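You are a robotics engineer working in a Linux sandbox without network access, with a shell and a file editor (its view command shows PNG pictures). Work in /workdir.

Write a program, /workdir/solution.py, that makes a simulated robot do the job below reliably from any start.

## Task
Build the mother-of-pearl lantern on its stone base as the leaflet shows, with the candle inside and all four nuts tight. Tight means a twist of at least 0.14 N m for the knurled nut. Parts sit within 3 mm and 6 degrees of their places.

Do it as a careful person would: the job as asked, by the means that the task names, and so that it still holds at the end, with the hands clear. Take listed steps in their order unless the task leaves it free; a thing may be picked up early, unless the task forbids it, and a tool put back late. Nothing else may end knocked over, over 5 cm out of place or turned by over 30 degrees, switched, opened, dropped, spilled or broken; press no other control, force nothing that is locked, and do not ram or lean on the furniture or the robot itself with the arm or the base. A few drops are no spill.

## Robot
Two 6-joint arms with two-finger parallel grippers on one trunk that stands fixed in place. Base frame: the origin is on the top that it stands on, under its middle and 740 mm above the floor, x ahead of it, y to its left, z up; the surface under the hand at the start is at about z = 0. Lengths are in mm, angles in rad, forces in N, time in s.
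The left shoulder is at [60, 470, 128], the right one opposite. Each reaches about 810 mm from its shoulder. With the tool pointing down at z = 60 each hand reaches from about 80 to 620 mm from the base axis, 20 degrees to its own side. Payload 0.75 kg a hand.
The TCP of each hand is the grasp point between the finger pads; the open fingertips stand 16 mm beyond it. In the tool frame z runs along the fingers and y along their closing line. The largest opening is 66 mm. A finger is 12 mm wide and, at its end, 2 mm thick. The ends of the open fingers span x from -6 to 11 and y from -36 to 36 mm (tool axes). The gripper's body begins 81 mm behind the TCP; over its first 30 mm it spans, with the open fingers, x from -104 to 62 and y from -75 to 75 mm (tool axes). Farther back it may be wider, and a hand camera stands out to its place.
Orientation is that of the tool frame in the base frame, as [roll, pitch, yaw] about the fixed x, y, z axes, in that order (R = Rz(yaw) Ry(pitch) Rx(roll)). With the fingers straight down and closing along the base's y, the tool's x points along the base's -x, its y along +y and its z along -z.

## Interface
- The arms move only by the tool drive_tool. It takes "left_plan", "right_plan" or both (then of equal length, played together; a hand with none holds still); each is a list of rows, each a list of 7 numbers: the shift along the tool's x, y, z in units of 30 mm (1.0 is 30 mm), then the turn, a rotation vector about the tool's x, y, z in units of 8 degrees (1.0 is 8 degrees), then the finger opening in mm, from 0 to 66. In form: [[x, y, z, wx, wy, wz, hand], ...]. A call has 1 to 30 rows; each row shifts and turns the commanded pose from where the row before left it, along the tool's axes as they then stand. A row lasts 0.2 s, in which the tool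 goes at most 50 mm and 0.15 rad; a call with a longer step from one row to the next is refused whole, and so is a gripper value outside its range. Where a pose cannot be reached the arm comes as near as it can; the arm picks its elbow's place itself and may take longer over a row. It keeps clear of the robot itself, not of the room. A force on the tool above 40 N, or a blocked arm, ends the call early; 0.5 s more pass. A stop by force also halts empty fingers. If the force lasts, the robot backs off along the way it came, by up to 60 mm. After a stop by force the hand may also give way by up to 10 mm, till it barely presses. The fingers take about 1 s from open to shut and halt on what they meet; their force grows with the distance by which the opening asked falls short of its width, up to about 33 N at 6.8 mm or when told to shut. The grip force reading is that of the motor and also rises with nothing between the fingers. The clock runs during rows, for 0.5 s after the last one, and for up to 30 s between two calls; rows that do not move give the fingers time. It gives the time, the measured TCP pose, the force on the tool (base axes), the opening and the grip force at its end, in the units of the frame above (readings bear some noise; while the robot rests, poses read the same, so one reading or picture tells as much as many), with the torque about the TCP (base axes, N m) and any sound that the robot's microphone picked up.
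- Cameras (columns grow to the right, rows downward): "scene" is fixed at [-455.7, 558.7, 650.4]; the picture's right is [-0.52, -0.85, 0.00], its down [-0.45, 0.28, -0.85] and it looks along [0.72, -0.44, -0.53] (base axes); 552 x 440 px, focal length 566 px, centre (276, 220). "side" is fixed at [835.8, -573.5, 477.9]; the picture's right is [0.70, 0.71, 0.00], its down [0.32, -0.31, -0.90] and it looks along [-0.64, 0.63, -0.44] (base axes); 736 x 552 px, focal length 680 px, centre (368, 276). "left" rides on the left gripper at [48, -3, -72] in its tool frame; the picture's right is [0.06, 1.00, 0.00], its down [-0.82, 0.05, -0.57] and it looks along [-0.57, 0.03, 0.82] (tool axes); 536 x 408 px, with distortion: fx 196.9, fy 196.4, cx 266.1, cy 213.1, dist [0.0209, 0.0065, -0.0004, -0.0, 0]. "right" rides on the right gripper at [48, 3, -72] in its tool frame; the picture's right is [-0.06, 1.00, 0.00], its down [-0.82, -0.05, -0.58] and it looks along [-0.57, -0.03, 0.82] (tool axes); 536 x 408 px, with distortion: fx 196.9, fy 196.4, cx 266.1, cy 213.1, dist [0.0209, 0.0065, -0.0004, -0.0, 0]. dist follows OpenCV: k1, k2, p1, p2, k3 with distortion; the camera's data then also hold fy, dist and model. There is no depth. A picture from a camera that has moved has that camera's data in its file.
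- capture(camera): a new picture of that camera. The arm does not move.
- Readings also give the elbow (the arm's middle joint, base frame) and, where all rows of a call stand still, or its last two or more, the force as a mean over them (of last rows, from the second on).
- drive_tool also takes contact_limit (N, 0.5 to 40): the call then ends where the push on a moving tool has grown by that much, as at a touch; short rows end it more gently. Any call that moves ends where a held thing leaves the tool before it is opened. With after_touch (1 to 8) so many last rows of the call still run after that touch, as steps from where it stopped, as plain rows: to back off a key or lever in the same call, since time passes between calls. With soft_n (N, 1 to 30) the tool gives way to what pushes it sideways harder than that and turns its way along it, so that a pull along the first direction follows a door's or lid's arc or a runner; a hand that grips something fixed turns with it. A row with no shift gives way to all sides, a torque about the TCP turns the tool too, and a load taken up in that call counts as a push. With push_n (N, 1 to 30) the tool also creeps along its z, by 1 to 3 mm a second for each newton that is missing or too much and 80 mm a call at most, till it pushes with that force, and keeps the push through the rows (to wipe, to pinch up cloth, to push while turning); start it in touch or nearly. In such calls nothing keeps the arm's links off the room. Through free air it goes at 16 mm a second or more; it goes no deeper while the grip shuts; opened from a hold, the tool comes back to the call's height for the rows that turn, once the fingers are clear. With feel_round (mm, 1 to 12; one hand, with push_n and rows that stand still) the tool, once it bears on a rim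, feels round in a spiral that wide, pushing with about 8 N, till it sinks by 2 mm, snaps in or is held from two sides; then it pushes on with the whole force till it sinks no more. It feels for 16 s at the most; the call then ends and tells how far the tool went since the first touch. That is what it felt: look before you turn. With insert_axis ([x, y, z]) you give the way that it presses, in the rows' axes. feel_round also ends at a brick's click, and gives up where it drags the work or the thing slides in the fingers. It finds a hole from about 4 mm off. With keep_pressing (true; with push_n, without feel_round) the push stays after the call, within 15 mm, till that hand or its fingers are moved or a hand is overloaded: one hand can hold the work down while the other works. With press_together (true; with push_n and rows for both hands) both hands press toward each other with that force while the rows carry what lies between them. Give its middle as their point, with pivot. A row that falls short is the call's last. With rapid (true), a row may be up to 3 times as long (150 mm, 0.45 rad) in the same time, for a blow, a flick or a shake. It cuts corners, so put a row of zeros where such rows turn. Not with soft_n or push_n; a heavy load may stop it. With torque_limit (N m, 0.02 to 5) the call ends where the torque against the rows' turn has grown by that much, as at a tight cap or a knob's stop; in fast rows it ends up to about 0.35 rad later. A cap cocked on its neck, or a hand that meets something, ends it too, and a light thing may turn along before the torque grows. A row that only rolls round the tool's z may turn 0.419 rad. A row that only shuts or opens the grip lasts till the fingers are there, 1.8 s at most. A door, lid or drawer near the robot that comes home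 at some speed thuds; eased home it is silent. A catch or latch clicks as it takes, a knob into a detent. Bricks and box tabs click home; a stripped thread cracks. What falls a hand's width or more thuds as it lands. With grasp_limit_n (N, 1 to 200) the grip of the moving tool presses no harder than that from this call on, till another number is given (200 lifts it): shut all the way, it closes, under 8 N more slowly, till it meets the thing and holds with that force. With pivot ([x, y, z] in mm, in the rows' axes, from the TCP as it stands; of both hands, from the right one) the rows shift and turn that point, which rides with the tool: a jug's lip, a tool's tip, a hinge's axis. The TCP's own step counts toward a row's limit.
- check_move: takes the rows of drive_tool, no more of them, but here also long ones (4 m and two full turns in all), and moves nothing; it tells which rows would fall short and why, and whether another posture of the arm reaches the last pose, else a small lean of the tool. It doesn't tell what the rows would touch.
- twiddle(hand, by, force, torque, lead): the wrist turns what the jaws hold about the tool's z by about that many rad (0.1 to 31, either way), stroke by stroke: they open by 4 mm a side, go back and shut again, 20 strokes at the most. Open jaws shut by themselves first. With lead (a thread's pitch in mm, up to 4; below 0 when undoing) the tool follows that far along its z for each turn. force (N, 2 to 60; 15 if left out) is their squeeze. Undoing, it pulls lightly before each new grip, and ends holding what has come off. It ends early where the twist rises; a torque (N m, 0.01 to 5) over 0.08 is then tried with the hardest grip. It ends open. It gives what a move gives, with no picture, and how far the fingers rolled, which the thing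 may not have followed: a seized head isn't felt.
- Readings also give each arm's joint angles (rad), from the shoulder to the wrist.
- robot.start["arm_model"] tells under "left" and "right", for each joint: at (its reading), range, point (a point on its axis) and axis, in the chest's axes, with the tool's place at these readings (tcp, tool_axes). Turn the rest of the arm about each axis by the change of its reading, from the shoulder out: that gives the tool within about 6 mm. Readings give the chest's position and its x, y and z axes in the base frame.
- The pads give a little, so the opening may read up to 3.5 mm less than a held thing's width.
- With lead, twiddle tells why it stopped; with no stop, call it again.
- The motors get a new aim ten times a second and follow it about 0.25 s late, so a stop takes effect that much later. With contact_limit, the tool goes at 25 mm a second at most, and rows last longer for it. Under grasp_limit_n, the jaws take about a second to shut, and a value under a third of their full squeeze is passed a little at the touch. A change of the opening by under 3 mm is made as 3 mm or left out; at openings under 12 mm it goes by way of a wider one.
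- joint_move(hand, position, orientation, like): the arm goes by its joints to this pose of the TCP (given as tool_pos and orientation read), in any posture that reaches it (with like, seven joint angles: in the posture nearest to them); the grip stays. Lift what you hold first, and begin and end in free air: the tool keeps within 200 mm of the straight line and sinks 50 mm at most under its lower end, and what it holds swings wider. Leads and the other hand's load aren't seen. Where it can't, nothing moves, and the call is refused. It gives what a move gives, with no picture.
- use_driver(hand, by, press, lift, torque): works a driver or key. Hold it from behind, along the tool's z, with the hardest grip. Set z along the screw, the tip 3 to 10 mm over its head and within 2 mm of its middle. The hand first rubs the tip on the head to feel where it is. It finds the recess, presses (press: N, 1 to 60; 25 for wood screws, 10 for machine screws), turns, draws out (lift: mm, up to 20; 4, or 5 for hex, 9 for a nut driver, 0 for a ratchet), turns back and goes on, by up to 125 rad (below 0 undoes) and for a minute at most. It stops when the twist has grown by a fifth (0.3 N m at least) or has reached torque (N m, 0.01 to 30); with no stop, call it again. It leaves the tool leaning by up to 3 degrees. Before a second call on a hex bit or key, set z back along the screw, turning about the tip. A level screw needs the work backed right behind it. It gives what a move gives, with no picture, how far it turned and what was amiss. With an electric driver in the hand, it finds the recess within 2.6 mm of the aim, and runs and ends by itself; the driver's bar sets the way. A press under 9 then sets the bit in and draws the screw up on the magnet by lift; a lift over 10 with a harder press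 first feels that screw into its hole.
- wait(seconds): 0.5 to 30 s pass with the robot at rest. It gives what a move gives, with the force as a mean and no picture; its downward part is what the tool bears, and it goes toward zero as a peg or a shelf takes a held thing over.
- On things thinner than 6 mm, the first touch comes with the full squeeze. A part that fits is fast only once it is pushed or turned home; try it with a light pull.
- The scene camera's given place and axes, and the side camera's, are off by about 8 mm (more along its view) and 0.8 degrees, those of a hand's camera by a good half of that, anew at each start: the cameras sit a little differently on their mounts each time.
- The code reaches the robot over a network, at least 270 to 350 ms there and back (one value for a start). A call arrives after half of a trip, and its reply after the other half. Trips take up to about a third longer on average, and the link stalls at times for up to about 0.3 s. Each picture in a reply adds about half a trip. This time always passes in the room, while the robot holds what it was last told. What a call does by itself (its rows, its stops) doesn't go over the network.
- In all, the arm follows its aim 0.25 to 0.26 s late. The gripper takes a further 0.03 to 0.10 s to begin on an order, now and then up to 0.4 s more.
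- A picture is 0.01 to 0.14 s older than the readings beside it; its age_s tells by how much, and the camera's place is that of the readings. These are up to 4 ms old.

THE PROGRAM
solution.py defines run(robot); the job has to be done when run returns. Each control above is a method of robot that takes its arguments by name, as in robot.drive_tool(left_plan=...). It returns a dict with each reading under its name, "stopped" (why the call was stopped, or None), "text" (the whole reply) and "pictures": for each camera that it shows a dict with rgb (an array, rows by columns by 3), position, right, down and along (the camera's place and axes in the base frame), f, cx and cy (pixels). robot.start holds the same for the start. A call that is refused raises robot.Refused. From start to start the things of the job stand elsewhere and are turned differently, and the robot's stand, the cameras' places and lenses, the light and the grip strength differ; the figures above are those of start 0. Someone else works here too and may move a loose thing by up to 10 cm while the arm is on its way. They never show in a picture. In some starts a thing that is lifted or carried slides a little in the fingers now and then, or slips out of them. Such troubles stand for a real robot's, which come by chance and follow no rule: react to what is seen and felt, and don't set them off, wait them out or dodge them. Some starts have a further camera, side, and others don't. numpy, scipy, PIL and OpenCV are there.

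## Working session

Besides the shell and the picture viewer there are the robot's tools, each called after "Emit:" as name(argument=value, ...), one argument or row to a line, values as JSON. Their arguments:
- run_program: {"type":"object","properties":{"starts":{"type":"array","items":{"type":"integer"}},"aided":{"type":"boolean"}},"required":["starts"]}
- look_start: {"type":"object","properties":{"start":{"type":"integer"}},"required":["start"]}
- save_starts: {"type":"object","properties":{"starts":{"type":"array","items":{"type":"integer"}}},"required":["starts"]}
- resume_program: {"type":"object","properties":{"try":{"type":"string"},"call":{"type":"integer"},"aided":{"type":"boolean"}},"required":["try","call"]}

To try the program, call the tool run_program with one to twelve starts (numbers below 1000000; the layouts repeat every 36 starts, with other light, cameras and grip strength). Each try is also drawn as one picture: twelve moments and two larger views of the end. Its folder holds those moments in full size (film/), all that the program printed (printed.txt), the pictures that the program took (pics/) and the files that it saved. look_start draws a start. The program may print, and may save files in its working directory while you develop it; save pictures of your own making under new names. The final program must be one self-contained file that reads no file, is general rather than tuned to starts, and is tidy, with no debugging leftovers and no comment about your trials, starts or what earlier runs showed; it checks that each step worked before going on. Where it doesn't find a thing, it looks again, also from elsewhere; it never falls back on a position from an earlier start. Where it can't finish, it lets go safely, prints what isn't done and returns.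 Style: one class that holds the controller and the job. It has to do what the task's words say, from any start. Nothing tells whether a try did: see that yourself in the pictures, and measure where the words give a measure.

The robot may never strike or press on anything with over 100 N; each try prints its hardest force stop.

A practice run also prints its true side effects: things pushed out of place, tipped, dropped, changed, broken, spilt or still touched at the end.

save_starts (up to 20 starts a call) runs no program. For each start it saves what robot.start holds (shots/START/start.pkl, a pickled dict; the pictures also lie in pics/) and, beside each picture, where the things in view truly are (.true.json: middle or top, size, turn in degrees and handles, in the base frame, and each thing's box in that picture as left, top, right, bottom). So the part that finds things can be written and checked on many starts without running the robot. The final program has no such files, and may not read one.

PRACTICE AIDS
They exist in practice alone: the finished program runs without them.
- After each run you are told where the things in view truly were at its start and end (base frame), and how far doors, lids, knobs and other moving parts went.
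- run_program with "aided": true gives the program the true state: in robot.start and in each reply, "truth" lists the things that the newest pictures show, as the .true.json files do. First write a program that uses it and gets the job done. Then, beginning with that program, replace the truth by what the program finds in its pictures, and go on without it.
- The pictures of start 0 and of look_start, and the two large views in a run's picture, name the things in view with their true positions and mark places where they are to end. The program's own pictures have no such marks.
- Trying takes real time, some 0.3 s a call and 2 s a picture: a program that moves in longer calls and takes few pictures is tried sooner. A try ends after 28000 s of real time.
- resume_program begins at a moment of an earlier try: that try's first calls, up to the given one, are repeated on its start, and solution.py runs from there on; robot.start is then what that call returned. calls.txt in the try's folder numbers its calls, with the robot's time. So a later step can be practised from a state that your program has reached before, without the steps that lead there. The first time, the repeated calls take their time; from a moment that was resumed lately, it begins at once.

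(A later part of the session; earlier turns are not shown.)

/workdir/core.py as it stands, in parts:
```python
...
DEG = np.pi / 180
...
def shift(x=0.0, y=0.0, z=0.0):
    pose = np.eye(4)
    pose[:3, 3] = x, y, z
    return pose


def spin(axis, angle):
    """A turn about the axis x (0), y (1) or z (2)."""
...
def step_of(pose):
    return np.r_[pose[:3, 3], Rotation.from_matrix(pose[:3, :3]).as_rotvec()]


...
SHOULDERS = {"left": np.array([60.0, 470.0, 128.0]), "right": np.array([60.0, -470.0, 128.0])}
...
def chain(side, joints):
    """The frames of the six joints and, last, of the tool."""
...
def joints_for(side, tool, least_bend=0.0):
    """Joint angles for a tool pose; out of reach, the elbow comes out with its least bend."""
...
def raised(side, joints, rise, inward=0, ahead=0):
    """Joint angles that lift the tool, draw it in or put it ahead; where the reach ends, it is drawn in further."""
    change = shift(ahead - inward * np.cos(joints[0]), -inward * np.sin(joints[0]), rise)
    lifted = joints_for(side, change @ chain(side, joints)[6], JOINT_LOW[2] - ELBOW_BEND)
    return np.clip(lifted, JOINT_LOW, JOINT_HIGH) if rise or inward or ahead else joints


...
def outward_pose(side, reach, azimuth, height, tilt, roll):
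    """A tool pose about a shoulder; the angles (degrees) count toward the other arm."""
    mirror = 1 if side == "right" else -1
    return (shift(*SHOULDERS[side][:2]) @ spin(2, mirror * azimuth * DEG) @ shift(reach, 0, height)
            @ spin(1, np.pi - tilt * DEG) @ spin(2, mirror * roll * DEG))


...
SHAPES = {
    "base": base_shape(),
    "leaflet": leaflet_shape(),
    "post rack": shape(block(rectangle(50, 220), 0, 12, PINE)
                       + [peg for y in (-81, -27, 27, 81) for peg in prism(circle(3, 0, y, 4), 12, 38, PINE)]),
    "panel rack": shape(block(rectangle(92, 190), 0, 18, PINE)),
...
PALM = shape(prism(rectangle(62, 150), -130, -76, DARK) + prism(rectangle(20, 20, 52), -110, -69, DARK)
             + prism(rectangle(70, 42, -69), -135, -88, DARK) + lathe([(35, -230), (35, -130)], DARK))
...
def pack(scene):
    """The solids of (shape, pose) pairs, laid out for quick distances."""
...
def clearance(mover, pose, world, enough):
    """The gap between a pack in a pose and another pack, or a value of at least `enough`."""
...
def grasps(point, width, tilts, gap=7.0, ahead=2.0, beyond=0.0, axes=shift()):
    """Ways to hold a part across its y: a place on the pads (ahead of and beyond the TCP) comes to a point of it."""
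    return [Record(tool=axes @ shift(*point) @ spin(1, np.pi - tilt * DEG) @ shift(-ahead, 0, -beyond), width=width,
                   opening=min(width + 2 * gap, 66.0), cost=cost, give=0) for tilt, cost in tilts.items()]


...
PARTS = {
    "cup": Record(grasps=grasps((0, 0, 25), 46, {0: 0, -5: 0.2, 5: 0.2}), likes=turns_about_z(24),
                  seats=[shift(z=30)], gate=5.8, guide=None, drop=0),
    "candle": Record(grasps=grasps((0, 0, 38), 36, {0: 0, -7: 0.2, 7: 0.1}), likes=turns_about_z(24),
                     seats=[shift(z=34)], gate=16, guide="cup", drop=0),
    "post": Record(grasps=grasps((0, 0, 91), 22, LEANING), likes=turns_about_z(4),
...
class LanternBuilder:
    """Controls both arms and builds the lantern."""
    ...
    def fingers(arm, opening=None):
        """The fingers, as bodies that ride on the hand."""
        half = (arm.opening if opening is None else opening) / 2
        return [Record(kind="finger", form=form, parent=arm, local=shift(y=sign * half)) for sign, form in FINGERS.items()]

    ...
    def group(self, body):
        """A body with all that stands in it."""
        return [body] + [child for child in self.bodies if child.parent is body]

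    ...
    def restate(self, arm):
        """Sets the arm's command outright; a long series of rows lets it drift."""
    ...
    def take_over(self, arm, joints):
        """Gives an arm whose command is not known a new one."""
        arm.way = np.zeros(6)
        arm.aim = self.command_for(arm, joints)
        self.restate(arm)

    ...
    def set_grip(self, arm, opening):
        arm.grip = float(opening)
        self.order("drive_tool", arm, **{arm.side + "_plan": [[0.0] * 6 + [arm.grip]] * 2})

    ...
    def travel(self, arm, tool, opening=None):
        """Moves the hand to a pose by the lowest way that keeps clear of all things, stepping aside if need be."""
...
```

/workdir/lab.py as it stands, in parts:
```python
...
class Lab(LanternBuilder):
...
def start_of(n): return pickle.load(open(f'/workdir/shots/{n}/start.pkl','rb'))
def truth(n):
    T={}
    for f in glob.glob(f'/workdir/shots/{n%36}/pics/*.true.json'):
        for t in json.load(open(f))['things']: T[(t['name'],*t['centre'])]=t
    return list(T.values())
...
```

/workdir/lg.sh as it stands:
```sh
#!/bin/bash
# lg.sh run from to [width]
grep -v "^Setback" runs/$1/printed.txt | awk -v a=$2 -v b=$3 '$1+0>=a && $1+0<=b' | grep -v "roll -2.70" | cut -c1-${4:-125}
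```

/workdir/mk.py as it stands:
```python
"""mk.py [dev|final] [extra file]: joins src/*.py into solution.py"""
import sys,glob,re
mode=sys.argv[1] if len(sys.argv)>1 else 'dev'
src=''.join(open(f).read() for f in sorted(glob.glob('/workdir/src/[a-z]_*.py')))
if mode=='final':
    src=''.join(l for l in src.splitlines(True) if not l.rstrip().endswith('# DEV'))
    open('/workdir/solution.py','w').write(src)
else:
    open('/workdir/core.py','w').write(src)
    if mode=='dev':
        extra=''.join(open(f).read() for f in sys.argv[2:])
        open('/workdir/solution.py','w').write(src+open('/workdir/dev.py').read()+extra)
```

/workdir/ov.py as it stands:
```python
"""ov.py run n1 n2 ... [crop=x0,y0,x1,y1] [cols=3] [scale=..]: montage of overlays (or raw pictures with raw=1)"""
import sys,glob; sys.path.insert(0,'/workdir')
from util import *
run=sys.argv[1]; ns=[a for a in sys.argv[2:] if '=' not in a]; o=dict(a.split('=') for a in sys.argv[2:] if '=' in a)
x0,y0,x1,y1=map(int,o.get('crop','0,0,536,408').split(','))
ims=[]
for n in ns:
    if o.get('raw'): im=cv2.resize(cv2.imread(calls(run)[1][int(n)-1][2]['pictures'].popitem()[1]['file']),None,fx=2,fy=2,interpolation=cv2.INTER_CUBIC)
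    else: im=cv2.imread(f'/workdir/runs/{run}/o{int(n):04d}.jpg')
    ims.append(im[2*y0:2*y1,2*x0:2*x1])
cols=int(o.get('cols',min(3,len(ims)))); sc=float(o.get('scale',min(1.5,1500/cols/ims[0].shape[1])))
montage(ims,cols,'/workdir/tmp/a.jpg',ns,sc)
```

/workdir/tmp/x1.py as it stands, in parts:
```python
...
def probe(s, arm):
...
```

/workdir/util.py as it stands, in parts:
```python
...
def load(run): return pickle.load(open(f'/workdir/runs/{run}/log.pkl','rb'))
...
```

```bash
cd /workdir && python mk.py core && cat > tmp/drops.py <<'E'
import sys; sys.path[:0]=['/workdir']
from lab import *
L=Lab(start_of(0)); arm=L.arms['left']
world=pack([(SHAPES['base'],shift())]+[(SHAPES['post'],s) for s in PARTS['post'].seats]+[(SHAPES['candle'],shift(z=34))])
hand=pack([(PALM,shift())]+[(b.form,b.local) for o in (3,14) for b in L.fingers(arm,o)])
seat=PARTS['panel'].seats[0]
for tilt in (-36,-24,-12,-6,0,6,12,24,36,48):
  out=[]
  for x in (-15,-10,-5,0,5,10,15):
    g=grasps((x,0,42),4,{tilt:0},8)[0]; r=[]
    for need in (1,4):
      for drop in range(0,100,2):
        if min(clearance(hand,shift(z=z)@seat@g.tool,world,8) for z in range(drop,125,6))>need: break
      r.append(drop)
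    out.append('%2d/%2d'%tuple(r))
  print('%4d'%tilt,' '.join(out))
E
python tmp/drops.py; ./lg.sh 021_start89 355 420 140; ./lg.sh 021_start92 400 480 140
```

```text
 -36 40/44 42/46 44/50 48/52 52/60 56/68 58/74
 -24 22/32 30/36 34/40 38/42 44/48 48/60 54/66
 -12 10/20  0/16 22/28 26/32 32/38 40/46 48/56
  -6 20/26 12/18  4/14 18/24 26/30 34/42 44/52
   0 24/36 20/28 14/20  8/12 16/24 24/34 38/46
   6 36/44 26/30 22/26 18/24 14/16 14/24 28/40
  12 42/50 32/38 28/32 24/30 18/24 20/22 20/24
  24 50/60 44/48 36/42 36/38 32/36 30/34 20/32
  36 56/70 52/64 46/50 42/46 42/46 42/44 40/44
  48 60/76 56/72 54/60 50/54 50/54 50/54 50/68
 356 confirm 0.5247140240260209 0.6671281614848978
 358 take miss [ 0.2  0.1 -0.4] [ 0.3  0.4 -0.1] share 0.34
 359 gripped 2.7 of 4.0 33.3
 361 held (0.2 0.0 0.5 | -0.1 -0.4 -0.0) share 0.61
 361 LEAVE panel 1 left tilt 36 [334. -47.  36.] seat 2 q [-1.25  0.75  1.04  0.64  1.24 -1.39] cost 7.3 drop 24
 371   to 104.2: (-1.1 -0.2 102.4 | -0.0 -0.7 -0.5) share 0.57 (0.1 0.0 0.7 | -0.2 0.8 -0.1)
 374   to 94.2: (-1.0 -0.0 94.3 | 0.0 -0.5 -0.2) share 0.55 (0.3 0.1 0.8 | -0.2 0.8 -0.3)
 377   to 82.2: (-1.3 -0.8 83.5 | -0.2 0.2 -0.2) share 0.55 (0.2 0.1 0.3 | -0.2 0.2 -0.3)
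 380   to 24.0: (1.6 -1.4 33.5 | -0.8 -1.3 -0.3) share 0.50 (0.1 0.1 0.2 | -0.1 1.1 -0.3)
 383 left (-0.0 -0.2 10.7 | 0.0 -0.0 0.0) share 0.17
 384 left (-0.0 -0.2 15.2 | 0.1 0.1 -0.2) share 0.14
 384 TROUBLE the panel is not where it was left
 396 discover panel 1 [333. -47.  36.] [ 0. -0.  1.] rank 0 [0.4, 0.46, 0.58]
 405 discover panel 1 [333. -48.  36.] [-0.   -0.01  1.  ] rank 0 [0.63, 0.43, 0.64]
 405 TAKE pane 1 right tilt 12 [ 348. -266.    5.] seat None q [ 0.7   0.05  2.12 -0.19  0.81  0.86] cost 0.1 drop 0
 408 confirm 0.7681413305741327 0.8531745034481171
 410 take miss [-0.6  1.1 -0.5] [-0.1 -0.1 -0.2] share 0.70
 411 gripped 3.0 of 4.0 32.8
 413 held (1.5 0.3 0.3 | 0.3 -0.2 -0.3) share 0.86
 413 LEAVE pane 1 right tilt 12 [289.  -3.  76.] seat 1 q [ 1.09  0.47  1.24  0.11  1.23 -0.52] cost 0.0 drop 0
 401 take miss [0.  0.2 0.2] [-0.1 -0.2  0.2] share 0.42
 402 gripped 3.0 of 4.0 22.4
 404 held (0.6 0.0 -0.4 | -0.3 -2.3 -0.0) share 0.70
 404 LEAVE panel 1 left tilt 34 [329. -41.  36.] seat 2 q [-1.25  0.73  1.06  0.57  1.18 -1.45] cost 7.5 drop 24
 414   to 104.2: (-1.0 -0.0 99.9 | 0.3 0.6 -0.2) share 0.35 (-0.2 0.0 -0.1 | -0.1 -0.5 -0.0)
 417   to 94.2: (-1.3 0.4 94.7 | -0.1 0.8 0.1) share 0.41 (-0.1 0.0 0.3 | -0.1 -0.5 -0.1)
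 420   to 82.2: (-1.3 -0.3 86.1 | -0.4 0.4 0.1) share 0.43 (-0.3 0.1 0.4 | -0.1 -0.1 -0.1)
 423   to 24.0: (0.0 -1.2 32.7 | -0.6 0.5 -0.7) share 0.26 (-0.5 0.1 -0.1 | -0.2 -1.0 -0.1)
 426 left (-0.0 0.2 11.0 | -0.0 -0.0 -0.5) share 0.31
 427 left (0.0 0.1 12.8 | -0.1 -0.1 -0.5) share 0.11
 427 TROUBLE the panel is stuck 13 mm above its place
 427 TAKE panel 1 right tilt -6 [329. -41.  49.] seat None q [0.95 0.61 1.13 0.14 1.47 1.  ] cost 0.5 drop 0
 433 confirm 0.5689310070475639 0.38756853128342
 437 take miss [0.8 0.1 1.3] [-0.   0.1 -0.6] share 0.09
 438 gripped 3.0 of 4.0 21.6
 440 held (-0.9 0.3 -1.3 | 0.1 -0.1 0.2) share 0.36
 440 LEAVE panel 1 right tilt -6 [328. -42.  36.] seat 2 q [0.95 0.61 1.18 0.15 1.43 0.98] cost 2.7 drop 8
 446 TROUBLE the panel has slid in the fingers
 446 LEAVE panel 1 right tilt -3 [328. -42.  36.] seat 2 q [0.97 0.57 1.21 0.1  1.41 1.02] cost 2.6 drop 12
 457   to 104.2: (-0.6 -0.0 105.5 | -0.0 0.3 0.2) share 0.82 (-0.1 0.1 -0.1 | -0.1 -0.2 -0.1)
 460   to 94.2: (-0.7 0.1 95.0 | -0.1 0.2 0.2) share 0.85 (-0.1 0.2 0.1 | -0.0 -0.1 -0.2)
 463   to 82.2: (-0.8 0.6 81.6 | -0.0 0.4 0.0) share 0.84 (-0.2 0.2 -0.2 | -0.1 -0.3 -0.2)
 466   to 12.0: (-1.2 -0.4 10.4 | -0.3 0.4 0.3) share 0.60 (-0.2 0.2 -0.4 | -0.1 -0.1 -0.2)
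 469 left (0.0 -0.2 0.1 | 0.0 0.0 0.2) share 0.65
 470 left (0.0 -0.2 -0.0 | 0.1 -0.1 0.2) share 0.46
 470 TAKE pane 1 right tilt 12 [ 387. -291.    5.] seat None q [ 0.5   0.08  2.08 -0.02  0.79  0.26] cost 0.0 drop 0
 475 confirm 0.7493976675023262 0.7385267409303278
 477 take miss [ 1.  -0.8 -0.1] [ 0.3  0.2 -0.2] share 0.70
 478 gripped 3.0 of 4.0 21.8
 480 held (-1.3 0.2 -0.5 | -0.3 -0.5 -0.3) share 0.83
 480 LEAVE pane 1 right tilt 12 [284.   2.  76.] seat 1 q [ 1.06  0.47  1.24  0.15  1.26 -0.47] cost 0.0 drop 0
```

```bash
cd /workdir && ./lg.sh 018_start39 505 660 140; ./lg.sh 018_start42 320 435 140
```

```text
 508 discover panel 1 [ 660. -496.    0.] worth 0.50 [0.24]
 508 discover panel 1 [ 708. -699.    0.] worth 0.43 [0.27]
 508 discover panel 1 [ 708. -697.    0.] worth 0.43 [0.25]
 508 discover panel 1 [ 708. -699.    0.] worth 0.41 [0.19]
 511 discover panel 1 [ 660. -493.    0.] worth 0.50 [0.22, 0.28]
 511 discover panel 1 [ 708. -695.    0.] worth 0.43 [0.27, 0.27]
 511 discover panel 1 [ 708. -699.    0.] worth 0.42 [0.28, 0.29]
 511 discover panel 1 [ 705. -713.    0.] worth 0.41 [0.35, 0.32]
 511 TROUBLE the panel was not where it had been
 511 TAKE panel 3 left tilt 36 [381. 119.   5.] seat None q [-1.07  0.4   1.79  0.84  0.83 -1.66] cost 0.5 drop 0
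 518 take miss [0.7 0.1 0.2] [0.  0.1 0. ] share 0.40
 519 gripped 2.8 of 4.0 33.2
 521 held (-1.0 -0.2 -0.6 | -0.1 -0.7 0.0) share 0.66
 521 LEAVE panel 3 left tilt 35 [ 289. -100.   76.] seat None q [-1.12  0.6   1.18 -0.32  0.83  0.61] cost 2.2 drop 0
 531   to 64.2: (0.1 0.9 66.2 | 1.0 -0.1 -0.1) share 0.73 (-0.3 -0.0 0.2 | 0.5 0.3 -0.4)
 534   to 54.2: (-0.6 1.0 55.1 | 1.2 0.0 0.0) share 0.67 (0.0 -0.0 -0.0 | 0.8 -0.0 -0.4)
 537   to 42.2: (-0.1 1.1 41.9 | 1.1 0.1 -0.3) share 0.63 (-0.2 -0.1 -0.3 | 0.5 -0.1 -0.7)
 540   to -2.0: (0.3 1.6 2.1 | 1.4 0.7 -0.0) share 0.51 (1.0 -0.2 1.4 | 0.8 -1.0 -0.8)
 543   wiggle -2.0: (0.2 0.6 2.6 | 1.5 1.1 -0.4) share 0.53 (1.3 -0.2 1.9 | 1.0 -1.1 -1.0)
 546   to 67.2: (-1.0 0.9 66.3 | 1.1 0.2 0.2) share 0.76 (0.3 -0.1 0.4 | 1.1 0.0 -0.2)
 549   to 64.2: (-1.0 -1.8 66.3 | 0.1 -0.1 -0.3) share 0.77 (-0.4 -0.1 -0.3 | -0.2 0.2 0.2)
 552   to 64.2: (-0.1 -0.3 66.2 | -0.2 0.4 -0.1) share 0.75 (-0.0 -0.0 -0.0 | -0.2 -0.1 0.1)
 555   to 54.2: (-0.4 0.4 55.0 | -0.3 0.7 -0.1) share 0.68 (0.2 -0.0 -0.1 | -0.1 -0.7 0.1)
 558   to 42.2: (-0.5 0.6 41.9 | -0.1 1.1 -0.0) share 0.59 (0.0 0.1 -0.3 | -0.2 -1.0 -0.0)
 561   to -2.0: (0.7 -0.1 2.1 | 0.3 1.2 -0.0) share 0.53 (1.1 0.0 1.2 | 0.0 -1.6 -0.1)
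 564   wiggle -2.0: (-0.9 0.7 2.4 | 0.7 1.5 0.1) share 0.58 (1.3 -0.0 1.5 | 0.3 -2.1 -0.3)
 567   to 67.2: (-0.1 0.6 67.7 | 0.1 0.5 -0.1) share 0.70 (0.2 0.0 0.6 | -0.0 -0.5 0.2)
 570   to 64.2: (-0.0 -0.2 62.8 | -0.1 0.3 -0.3) share 0.77 (-0.4 -0.0 -0.2 | -0.1 -0.0 -0.1)
 573   to 54.2: (-0.2 0.2 53.8 | 0.2 0.2 -0.1) share 0.72 (-0.3 -0.0 -0.4 | -0.0 -0.2 -0.1)
 576   to 42.2: (-0.5 0.4 39.1 | 0.2 0.2 -0.3) share 0.63 (-0.5 0.1 -1.0 | -0.1 0.0 -0.3)
 579   to -2.0: (-0.3 1.0 2.3 | 0.5 1.2 0.2) share 0.55 (0.7 0.0 0.7 | 0.2 -1.5 -0.5)
 582   wiggle -2.0: (-0.5 0.3 2.4 | 1.0 1.4 -0.2) share 0.55 (0.9 -0.0 1.1 | 0.4 -1.7 -0.6)
 585   to 67.2: (0.7 0.5 67.5 | 0.1 0.4 0.2) share 0.68 (-0.0 0.0 -0.0 | 0.1 -0.3 -0.1)
 585 TROUBLE the panel does not go in
 586 LEAVE panel 3 left tilt 37 [ 289. -100.   76.] seat None q [-1.11  0.59  1.21 -0.37  0.8   0.67] cost 2.5 drop 0
 599   to 64.2: (0.2 0.3 62.2 | -0.1 0.1 -0.2) share 0.77 (-0.3 -0.0 -0.4 | -0.2 -0.2 0.1)
 602   to 54.2: (0.4 -0.2 53.4 | -0.3 -0.3 -0.2) share 0.65 (-0.4 -0.1 -0.3 | -0.1 0.4 0.1)
 605   to 42.2: (-0.4 0.2 41.1 | -0.3 0.2 -0.1) share 0.59 (0.1 -0.0 -0.5 | -0.2 -0.0 0.1)
 608   to -2.0: (-0.1 -0.0 2.2 | 0.2 0.9 -0.1) share 0.50 (1.1 -0.1 0.8 | 0.1 -1.0 -0.1)
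 611   wiggle -2.0: (0.1 1.0 2.4 | 0.7 1.5 0.2) share 0.52 (1.2 -0.1 1.0 | 0.4 -1.7 -0.3)
 614   to 67.2: (-0.4 0.3 71.0 | 0.1 0.0 0.5) share 0.68 (0.2 0.0 0.1 | -0.0 -0.0 0.2)
 617   to 64.2: (0.5 0.4 63.6 | -0.1 -0.0 -0.2) share 0.74 (-0.4 -0.1 -0.4 | -0.3 0.1 0.1)
 620   to 54.2: (-0.3 0.5 52.5 | 0.0 0.4 0.1) share 0.68 (-0.3 -0.2 -0.6 | -0.2 -0.3 0.1)
 623   to 42.2: (0.1 0.6 41.5 | 0.1 -0.3 0.0) share 0.55 (-0.6 -0.1 -0.7 | -0.1 0.4 -0.0)
 626   to -2.0: (0.3 -0.0 2.5 | 0.2 0.4 -0.0) share 0.51 (0.7 -0.2 0.9 | 0.1 -0.7 -0.2)
 629   wiggle -2.0: (-0.1 -0.1 3.0 | 0.4 0.8 -0.0) share 0.55 (0.8 -0.2 1.1 | 0.4 -1.3 -0.3)
 632   to 67.2: (0.3 2.2 65.4 | 0.4 0.0 0.4) share 0.74 (-0.0 -0.1 0.0 | 0.4 0.1 -0.1)
 635   to 64.2: (0.4 -0.8 65.3 | -0.4 -0.1 -0.3) share 0.74 (-0.2 -0.1 -0.3 | -0.3 0.0 0.1)
 638   to 54.2: (-1.0 0.5 53.2 | -0.3 0.3 0.1) share 0.70 (-0.4 -0.1 -0.5 | -0.3 -0.2 -0.0)
 641   to 42.2: (-1.0 0.7 41.2 | -0.3 0.3 0.1) share 0.57 (-0.5 -0.1 -0.6 | -0.3 -0.2 -0.1)
 644   to -2.0: (-0.2 0.8 2.3 | 0.1 0.9 0.1) share 0.54 (0.4 -0.1 0.6 | -0.1 -1.3 -0.2)
 647   wiggle -2.0: (-0.3 0.7 2.4 | 0.4 1.3 0.1) share 0.56 (0.6 -0.1 0.9 | 0.2 -1.7 -0.4)
 650   to 67.2: (0.3 -0.4 64.7 | -0.5 -0.0 0.0) share 0.77 (-0.0 -0.1 0.1 | -0.2 -0.0 0.2)
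 650 TROUBLE the panel does not go in
 651 LEAVE panel 3 left tilt 37 [ 289. -100.   76.] seat None q [-1.11  0.59  1.22 -0.37  0.8   0.67] cost 2.4 drop 0
 324 take miss [-0.8 -0.4 -1.3] [ 0.4  0.  -0.1] share 0.41
 325 gripped 2.9 of 4.0 24.9
 327 held (0.2 -0.1 1.1 | 0.1 -1.2 0.4) share 0.60
 327 LEAVE panel 3 left tilt 23 [238. -50.  76.] seat None q [-1.18  0.45  1.35 -0.18  0.99  0.44] cost 0.0 drop 0
 337   to 64.2: (0.3 0.9 63.8 | 0.2 0.0 0.3) share 0.70 (0.0 0.0 -0.2 | 0.1 0.2 0.1)
 340   to 54.2: (0.5 -0.0 55.4 | 0.3 0.1 0.1) share 0.54 (0.2 0.0 0.0 | 0.2 -0.2 0.0)
 343   to 42.2: (0.2 0.2 42.6 | 0.1 0.9 0.1) share 0.48 (0.1 0.0 -0.5 | 0.2 -0.9 0.0)
 346   to -2.0: (0.9 1.0 1.9 | 0.5 0.2 0.2) share 0.45 (0.7 -0.1 1.0 | 0.5 -0.4 0.0)
 349   wiggle -2.0: (1.1 1.1 2.2 | 0.8 0.2 0.1) share 0.44 (0.8 0.0 1.1 | 0.7 -0.4 -0.2)
 352   to 67.2: (0.4 0.2 65.4 | 0.2 0.5 0.1) share 0.67 (0.5 0.1 0.3 | 0.5 -0.3 0.1)
 355   to 64.2: (0.5 0.4 64.3 | 0.1 0.1 0.0) share 0.68 (-0.4 -0.0 -0.3 | -0.1 0.2 -0.0)
 358   to 54.2: (0.3 0.6 54.6 | 0.1 0.2 -0.1) share 0.60 (-0.1 -0.1 -0.4 | -0.2 -0.2 -0.0)
 361   to 42.2: (-0.2 0.1 42.2 | -0.1 0.2 -0.3) share 0.45 (-0.2 -0.1 -0.7 | -0.3 -0.2 -0.1)
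 364   to -2.0: (1.1 0.8 2.1 | 0.2 0.2 -0.2) share 0.43 (0.5 -0.1 1.0 | -0.0 -0.6 -0.2)
 367   wiggle -2.0: (-0.0 0.5 2.6 | 0.4 0.6 -0.4) share 0.49 (0.6 -0.0 1.3 | 0.1 -1.1 -0.4)
 370   to 67.2: (0.2 0.3 66.6 | -0.1 0.3 0.1) share 0.74 (0.0 0.1 -0.0 | -0.1 -0.5 -0.1)
 373   to 64.2: (0.3 0.7 63.4 | -0.1 -0.1 0.2) share 0.69 (-0.3 -0.1 -0.3 | -0.2 0.1 -0.0)
 376   to 54.2: (0.2 0.8 55.8 | 0.0 0.1 0.1) share 0.59 (-0.0 -0.1 -0.4 | -0.2 -0.3 -0.1)
 379   to 42.2: (0.5 0.3 41.9 | -0.2 -0.1 0.1) share 0.45 (0.1 -0.2 -0.7 | -0.2 -0.1 -0.1)
 382   to -2.0: (0.4 0.7 2.0 | 0.2 -0.5 0.1) share 0.44 (0.7 -0.2 0.7 | 0.0 0.0 -0.1)
 385   wiggle -2.0: (-0.3 0.3 2.7 | 0.4 0.2 -0.1) share 0.45 (0.9 -0.1 1.2 | 0.2 -0.3 -0.4)
 388   to 67.2: (0.1 0.4 68.3 | -0.1 -0.0 0.3) share 0.72 (0.0 -0.0 -0.0 | -0.0 -0.1 -0.0)
 388 TROUBLE the panel does not go in
 388 LEAVE panel 3 left tilt 23 [238. -50.  76.] seat None q [-1.18  0.46  1.33 -0.19  1.    0.45] cost 0.0 drop 0
 401   to 64.2: (-0.4 1.4 64.3 | 0.0 -0.6 0.0) share 0.66 (-0.3 -0.0 0.1 | -0.1 0.8 0.0)
 404   to 64.2: (-1.3 1.1 65.1 | 0.0 0.1 0.1) share 0.65 (0.2 -0.0 -0.3 | -0.1 -0.2 -0.0)
 407   to 64.2: (0.1 0.9 65.2 | 0.3 -0.0 0.1) share 0.67 (-0.1 -0.1 0.1 | 0.0 0.1 0.1)
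 410   to 54.2: (-0.4 0.1 54.2 | 0.2 -0.1 -0.1) share 0.52 (-0.2 -0.0 0.2 | 0.0 0.1 -0.1)
 413   to 42.2: (-0.5 0.5 42.8 | 0.3 -0.2 -0.1) share 0.46 (-0.1 0.0 -0.1 | 0.0 0.2 -0.1)
 416   to -2.0: (0.1 1.0 1.7 | 0.6 -0.0 -0.1) share 0.37 (0.4 -0.0 1.2 | 0.3 -0.3 -0.2)
 419 left (0.0 1.0 -0.0 | -0.2 -0.0 -0.0) share 0.50
 420 left (0.0 0.9 -0.0 | -0.3 -0.1 -0.0) share 0.67
 420 TAKE panel 3 right tilt -6 [240. -50.  76.] seat None q [ 1.2   0.45  1.3  -0.06  1.47 -0.39] cost 0.0 drop 0
 430 take miss [0.2 1.3 0.3] [ 0.5  0.3 -0.2] share 0.40
 431 gripped 2.9 of 4.0 25.4
 433 held (0.3 0.0 -0.7 | 0.2 -0.4 -0.0) share 0.50
 433 LEAVE panel 3 right tilt -6 [326. -50.  36.] seat 3 q [ 1.05  0.63  1.14 -0.07  1.46 -0.54] cost 4.3 drop 6
```

```bash
cd /workdir && python ov.py 021_start92 423 426 427 433 437 440 cols=3; ls runs/021_start92/pics | sed -n '/^42[0-9]/p;/^43[0-9]/p' | tr '\n' ' '
```

```text
421_left.json 421_left.png 422_right.json 422_right.png 424_left.json 424_left.png 425_right.json 425_right.png 427_left.json 427_left.png 428_right.json 428_right.png 430_left.json 430_left.png 431_right.json 431_right.png 434_left.json 434_left.png 435_right.json 435_right.png 438_left.json 438_left.png 439_right.json 439_right.png 
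```

View /workdir/tmp/a.jpg

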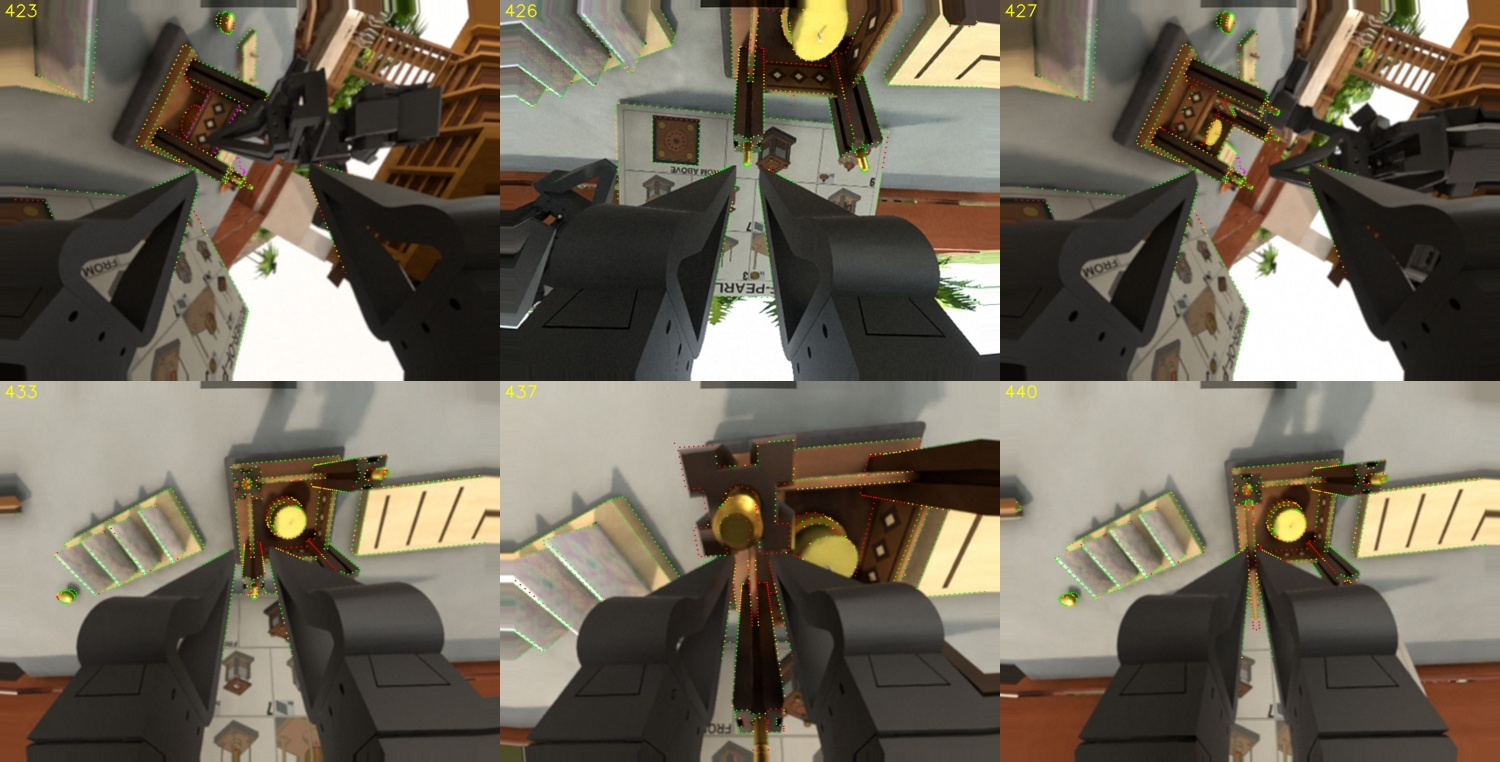

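```bash
cd /workdir && cat > tmp/probe.py <<'E'

def main(robot):
    s = LanternBuilder(robot); rng = np.random.default_rng(1); out = []
    for arm in s.arms.values():
        s.take_over(arm, raised(arm.side, arm.joints, max(280 - s.pose(arm)[2, 3], 5)))
    for arm in s.arms.values():
        s.travel(arm, outward_pose(arm.side, 300, 20, 280, 0, 0))
    arm = s.arms['right']; s.restate(arm)
    cur = chain('right', arm.aim)[6]
    for k in range(900):
        if k == 450: s.set_grip(arm, 30)
        az = rng.uniform(-20, 100); h = rng.choice([rng.uniform(8, 40), rng.uniform(40, 120), rng.uniform(120, 280)], p=[.5, .3, .2])
        tilt = rng.choice([0, rng.uniform(-50, 30)]); side = rng.choice([0, rng.uniform(-35, 35)]) * (tilt != 0); roll = rng.uniform(-160, 160)
        def pose(r): return shift(*SHOULDERS['right'][:2]) @ spin(2, az * DEG) @ shift(r, 0, h) @ spin(0, side * DEG) @ spin(1, np.pi - tilt * DEG) @ spin(2, roll * DEG)
        poses = [cur, pose(300)] + [pose(r) for r in np.linspace(230, 90, 29)]
        rows = [[*(step_of(inv(a) @ b) / ([30] * 3 + [8 * DEG] * 3)).tolist(), arm.grip] for a, b in zip(poses, poses[1:])]
        try: r = robot.check_move(right_plan=rows); text = r['text']
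        except robot.Refused as e: text = 'REFUSED ' + str(e)
        out.append((az, h, tilt, side, roll, arm.grip, np.array(poses), text))
        if k < 2: print(text[:700])
    _pickle.dump(out, open('probe.pkl', 'wb'))
E
python mk.py dev tmp/probe.py; python - <<'E'
import pickle,numpy as np,sys
sys.path.insert(0,'/workdir')
from lab import *
for n in range(36):
    T=truth(n); b=[t for t in T if 'base' in t['name']][0]['centre']
    near=[]
    for t in T:
        for s,p in SHOULDERS.items():
            d=norm(np.array(t['centre'][:2])-p[:2])
            if d<200: near.append('%s-%s:%.0f'%(t['name'],s[0],d))
    print(n,np.round(b[:2]),sorted(set(near)))
E
```

```text
Traceback (most recent call last):
  File "<stdin>", line 5, in <module>
IndexError: list index out of range
```

Emit:
run_program(
  starts=[0],
)

```text
start 0: the program ran to its end; ended at 291 s after 908 calls; force stops 0; side effects: none; picture: runs/022_start0/film.png
truly, at the start (base frame, mm): candle cup middle [158.0, 177.0, 10.0], turned -43.0 degrees; pillar candle middle [370.0, 475.0, 20.0], turned -20.0 degrees; corner post middle [293.0, 359.0, 64.0], turned -91.0 degrees; corner post middle [292.0, 305.0, 64.0], turned -91.0 degrees; corner post middle [290.0, 251.0, 64.0], turned -91.0 degrees; corner post middle [289.0, 197.0, 64.0], turned -91.0 degrees; carved panel middle [380.0, 304.0, 25.0], turned 0.0 degrees; carved panel middle [380.0, 258.0, 25.0], turned 0.0 degrees; carved panel middle [380.0, 212.0, 25.0], turned 0.0 degrees; carved panel middle [380.0, 166.0, 25.0], turned 0.0 degrees; shell pane middle [379.0, -128.0, 34.0], turned -4.0 degrees; shell pane middle [376.0, -174.0, 34.0], turned -4.0 degrees; shell pane middle [373.0, -220.0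, 34.0], turned -4.0 degrees; shell pane middle [370.0, -266.0, 34.0], turned -4.0 degrees; top frame middle [232.0, -315.0, 19.0], turned -79.0 degrees; copper cowl middle [118.0, 323.0, 26.0], turned 162.0 degrees
truly, at the end (base frame, mm): candle cup middle [158.0, 177.0, 10.0], turned -43.0 degrees; pillar candle middle [370.0, 475.0, 20.0], turned -20.0 degrees; corner post middle [293.0, 359.0, 64.0], turned -91.0 degrees; corner post middle [292.0, 305.0, 64.0], turned -91.0 degrees; corner post middle [290.0, 251.0, 64.0], turned -91.0 degrees; corner post middle [289.0, 197.0, 64.0], turned -91.0 degrees; carved panel middle [380.0, 304.0, 25.0], turned 0.0 degrees; carved panel middle [380.0, 258.0, 25.0], turned 0.0 degrees; carved panel middle [380.0, 212.0, 25.0], turned 0.0 degrees; carved panel middle [380.0, 166.0, 25.0], turned 0.0 degrees; shell pane middle [379.0, -128.0, 34.0], turned -4.0 degrees; shell pane middle [376.0, -174.0, 34.0], turned -4.0 degrees; shell pane middle [373.0, -220.0, 34.0], turned -4.0 degrees; shell pane middle [370.0, -266.0, 34.0], turned -4.0 degrees; top frame middle [232.0, -315.0, 19.0], turned -79.0 degrees; copper cowl middle [118.0, 323.0, 26.0], turned 162.0 degrees
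right hand would fall short: row 20, 21, 22, 23, 24, 25, 26, 27, 28, 29, 30 (row 20: the arm would meet the robot's body; short by 7.0 mm and 0.0 rad; no clear posture reaches the last pose from here)
right hand would fall short: row 22, 23, 24, 25, 26, 27, 28, 29, 30 (row 22: the arm would meet the robot's body; short by 6.0 mm and 0.0 rad; no clear posture reaches the last pose from here)
calls 908 cpu 4
```

```bash
cd /workdir && cat > tmp/probe_an.py <<'E'
import sys,re; sys.path[:0]=['/workdir']
from lab import *
out=pickle.load(open('/workdir/runs/022_start0/probe.pkl','rb'))
import collections
C=collections.Counter(); D=[]
for az,h,tilt,side,roll,grip,poses,text in out:
    m=re.search(r'\(row (\d+): ([^;]*);',text)
    C[m.group(2) if m else text[:40]]+=1
    if m: D.append((az,h,tilt,side,roll,grip,int(m.group(1)),m.group(2),poses))
    else: D.append((az,h,tilt,side,roll,grip,31,'ok',poses))
print(C)
pickle.dump(D,open('/workdir/tmp/probeD.pkl','wb'))
R=np.r_[0,300,np.linspace(230,90,29),85]
for d in sorted([d for d in D if d[2]==0 and d[1]<40],key=lambda d:d[4])[::4]:
    print('az %4.0f h %3.0f roll %4.0f grip %2.0f first bad r %3.0f'%(d[0],d[1],d[4],d[5],R[d[6]]),d[7][:30],joints_for('right',d[8][min(d[6],30)]).round(2))
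E
python tmp/probe_an.py; python - <<'E'
import sys; sys.path.insert(0,'/workdir')
from lab import *
print(sorted({t['name'] for t in truth(1)}))
lays=pickle.load(open('tmp/layouts.pkl','rb')); print(list(lays))
E
```

```text
Counter({"the arm would meet the robot's body": 648, 'every row is in reach': 195, 'joint 6 at its end (1 is at the shoulder)': 48, 'joint 5 at its end (1 is at the shoulder)': 9})
az   -0 h  37 roll -159 grip 66 first bad r 150 the arm would meet the robot's [-0.   -0.48  2.72  0.    0.91 -2.78]
az   89 h  23 roll -158 grip 30 first bad r 300 joint 6 at its end (1 is at th [ 1.56  0.06  2.25 -0.    0.83 -2.76]
az   64 h  36 roll -151 grip 30 first bad r 300 joint 6 at its end (1 is at th [ 1.11  0.03  2.23 -0.    0.88 -2.64]
az    6 h  10 roll -147 grip 66 first bad r 160 the arm would meet the robot's [ 0.11 -0.34  2.74 -0.    0.74 -2.56]
az  -20 h  39 roll -143 grip 30 first bad r 155 the arm would meet the robot's [-0.34 -0.47  2.7  -0.    0.91 -2.49]
az   75 h  30 roll -140 grip 30 first bad r 300 joint 6 at its end (1 is at th [ 1.31  0.04  2.24 -0.    0.86 -2.43]
az   65 h  15 roll -137 grip 66 first bad r 300 joint 6 at its end (1 is at th [ 1.14  0.08  2.26 -0.    0.81 -2.39]
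az  -14 h  28 roll -133 grip 66 first bad r 175 the arm would meet the robot's [-0.24 -0.35  2.66  0.    0.83 -2.31]
az   54 h  25 roll -126 grip 30 first bad r 160 the arm would meet the robot's [ 0.95 -0.4   2.71 -0.    0.83 -2.2 ]
az    3 h  20 roll -120 grip 66 first bad r 165 the arm would meet the robot's [ 0.05 -0.36  2.71  0.    0.79 -2.09]
az   74 h  19 roll -116 grip 30 first bad r 145 the arm would meet the robot's [ 1.29 -0.44  2.77 -0.    0.81 -2.03]
az   88 h   9 roll -109 grip 66 first bad r 175 the arm would meet the robot's [ 1.54 -0.28  2.69 -0.    0.73 -1.9 ]
az   81 h  16 roll -105 grip 30 first bad r 175 the arm would meet the robot's [ 1.42 -0.3   2.68  0.    0.76 -1.83]
az   93 h  34 roll  -99 grip 30 first bad r 150 the arm would meet the robot's [ 1.63 -0.47  2.72 -0.    0.89 -1.73]
az  -11 h  24 roll  -93 grip 66 first bad r 170 the arm would meet the robot's [-0.19 -0.35  2.68  0.    0.81 -1.62]
az   95 h  27 roll  -90 grip 30 first bad r 150 the arm would meet the robot's [ 1.66 -0.45  2.74  0.    0.85 -1.57]
az   44 h  14 roll  -85 grip 30 first bad r 155 the arm would meet the robot's [ 0.77 -0.38  2.75 -0.    0.77 -1.48]
az   30 h  25 roll  -76 grip 30 first bad r 160 the arm would meet the robot's [ 0.53 -0.4   2.71 -0.    0.83 -1.33]
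az   93 h  12 roll  -69 grip 66 first bad r 180 the arm would meet the robot's [ 1.63 -0.27  2.67 -0.    0.74 -1.2 ]
az  -18 h  17 roll  -65 grip 66 first bad r 175 the arm would meet the robot's [-0.31 -0.31  2.68  0.    0.77 -1.13]
az   55 h  24 roll  -57 grip 66 first bad r 170 the arm would meet the robot's [ 0.96 -0.35  2.68  0.    0.81 -0.99]
az   -0 h  16 roll  -52 grip 30 first bad r 150 the arm would meet the robot's [-0.   -0.4   2.76  0.    0.79 -0.91]
az   59 h  23 roll  -46 grip 30 first bad r 150 the arm would meet the robot's [ 1.03 -0.43  2.74 -0.    0.83 -0.8 ]
az   37 h  15 roll  -41 grip 30 first bad r 160 the arm would meet the robot's [ 0.64 -0.36  2.73 -0.    0.77 -0.72]
az   39 h  18 roll  -37 grip 30 first bad r 155 the arm would meet the robot's [ 0.67 -0.39  2.74 -0.    0.79 -0.65]
az    0 h  39 roll  -28 grip 66 first bad r 150 the arm would meet the robot's [ 0.01 -0.49  2.71  0.    0.92 -0.49]
az   34 h  35 roll  -21 grip 66 first bad r 145 the arm would meet the robot's [ 0.59 -0.5   2.74 -0.    0.9  -0.36]
az   10 h  18 roll  -14 grip 30 first bad r 145 the arm would meet the robot's [ 0.18 -0.43  2.77  0.    0.81 -0.25]
az  -19 h  19 roll  -12 grip 30 first bad r 140 the arm would meet the robot's [-0.33 -0.46  2.78  0.    0.82 -0.21]
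az   -7 h  12 roll   -6 grip 30 first bad r 160 the arm would meet the robot's [-0.12 -0.35  2.73  0.    0.75 -0.11]
az   31 h  14 roll    0 grip 30 first bad r 140 the arm would meet the robot's [ 0.54 -0.44  2.79  0.    0.79  0.  ]
az   40 h  23 roll    5 grip 66 first bad r 135 the arm would meet the robot's [ 0.7  -0.5   2.79 -0.    0.85  0.08]
az  -12 h  33 roll   10 grip 30 first bad r 140 the arm would meet the robot's [-0.21 -0.51  2.75 -0.    0.9   0.17]
az   10 h  17 roll   15 grip 30 first bad r 140 the arm would meet the robot's [ 0.17 -0.45  2.79 -0.    0.81  0.27]
az   -5 h  16 roll   18 grip 30 first bad r 145 the arm would meet the robot's [-0.08 -0.42  2.77  0.    0.79  0.32]
az  -17 h  26 roll   20 grip 66 first bad r 150 the arm would meet the robot's [-0.29 -0.44  2.74 -0.    0.84  0.34]
az   32 h  39 roll   26 grip 66 first bad r 145 the arm would meet the robot's [ 0.56 -0.51  2.73 -0.    0.93  0.45]
az   93 h  14 roll   30 grip 66 first bad r 155 the arm would meet the robot's [ 1.62 -0.37  2.75 -0.    0.77  0.52]
az   34 h  23 roll   36 grip 66 first bad r 160 the arm would meet the robot's [ 0.6  -0.39  2.71  0.    0.82  0.63]
az   66 h  24 roll   39 grip 66 first bad r 165 the arm would meet the robot's [ 1.15 -0.37  2.7  -0.    0.82  0.68]
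az   80 h  27 roll   41 grip 30 first bad r 145 the arm would meet the robot's [ 1.4  -0.47  2.75  0.    0.86  0.72]
az   70 h  12 roll   48 grip 66 first bad r 165 the arm would meet the robot's [ 1.22 -0.33  2.72 -0.    0.75  0.83]
az   -8 h  25 roll   54 grip 30 first bad r 155 the arm would meet the robot's [-0.13 -0.42  2.73  0.    0.83  0.95]
az   47 h  27 roll   57 grip 66 first bad r 175 the arm would meet the robot's [ 0.82 -0.35  2.66 -0.    0.82  0.99]
az   52 h  31 roll   67 grip 30 first bad r 155 the arm would meet the robot's [ 0.91 -0.44  2.72 -0.    0.87  1.17]
az    7 h  19 roll   73 grip 66 first bad r 170 the arm would meet the robot's [ 0.12 -0.33  2.69  0.    0.78  1.28]
az  -17 h  27 roll   77 grip 30 first bad r 155 the arm would meet the robot's [-0.29 -0.42  2.72 -0.    0.84  1.34]
az    9 h  28 roll   82 grip 66 first bad r 170 the arm would meet the robot's [ 0.15 -0.37  2.68 -0.    0.84  1.44]
az   75 h  14 roll   91 grip 66 first bad r 175 the arm would meet the robot's [ 1.3  -0.3   2.68  0.    0.75  1.59]
az   77 h  17 roll   95 grip 30 first bad r 145 the arm would meet the robot's [ 1.35 -0.43  2.77  0.    0.8   1.66]
az   28 h  37 roll  106 grip 30 first bad r 155 the arm would meet the robot's [ 0.49 -0.46  2.7   0.    0.9   1.84]
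az   16 h  20 roll  112 grip 66 first bad r 170 the arm would meet the robot's [ 0.27 -0.34  2.69  0.    0.79  1.95]
az   37 h  26 roll  117 grip 66 first bad r 180 the arm would meet the robot's [ 0.64 -0.32  2.65 -0.    0.82  2.04]
az   74 h  22 roll  123 grip 30 first bad r 145 the arm would meet the robot's [ 1.3  -0.45  2.76  0.    0.83  2.15]
az   17 h  26 roll  130 grip 30 first bad r 160 the arm would meet the robot's [ 0.3  -0.4   2.71 -0.    0.83  2.27]
az   13 h  13 roll  134 grip 66 first bad r 170 the arm would meet the robot's [ 0.23 -0.31  2.7  -0.    0.75  2.33]
az   66 h   9 roll  139 grip 30 first bad r 155 the arm would meet the robot's [ 1.15 -0.35  2.75 -0.    0.74  2.43]
az   65 h  26 roll  148 grip 66 first bad r 150 the arm would meet the robot's [ 1.13 -0.44  2.74  0.    0.85  2.58]
az   31 h  36 roll  151 grip 66 first bad r 155 the arm would meet the robot's [ 0.55 -0.46  2.71 -0.    0.9   2.63]
az   49 h  11 roll  155 grip 30 first bad r 155 the arm would meet the robot's [ 0.86 -0.36  2.75 -0.    0.75  2.7 ]
['candle cup', 'carved panel', 'copper cowl', 'corner post', 'pillar candle', 'shell pane', 'top frame']
['009_start1', '009_start10', '009_start12', '009_start15', '009_start18', '009_start2', '009_start23', '009_start29', '009_start3', '009_start5', '009_start7', '009_start9', '018_start36', '018_start39', '018_start40', '018_start41', '018_start42', '018_start44', '018_start45', '018_start47', '018_start48', '018_start49', '018_start51', '018_start58']
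```

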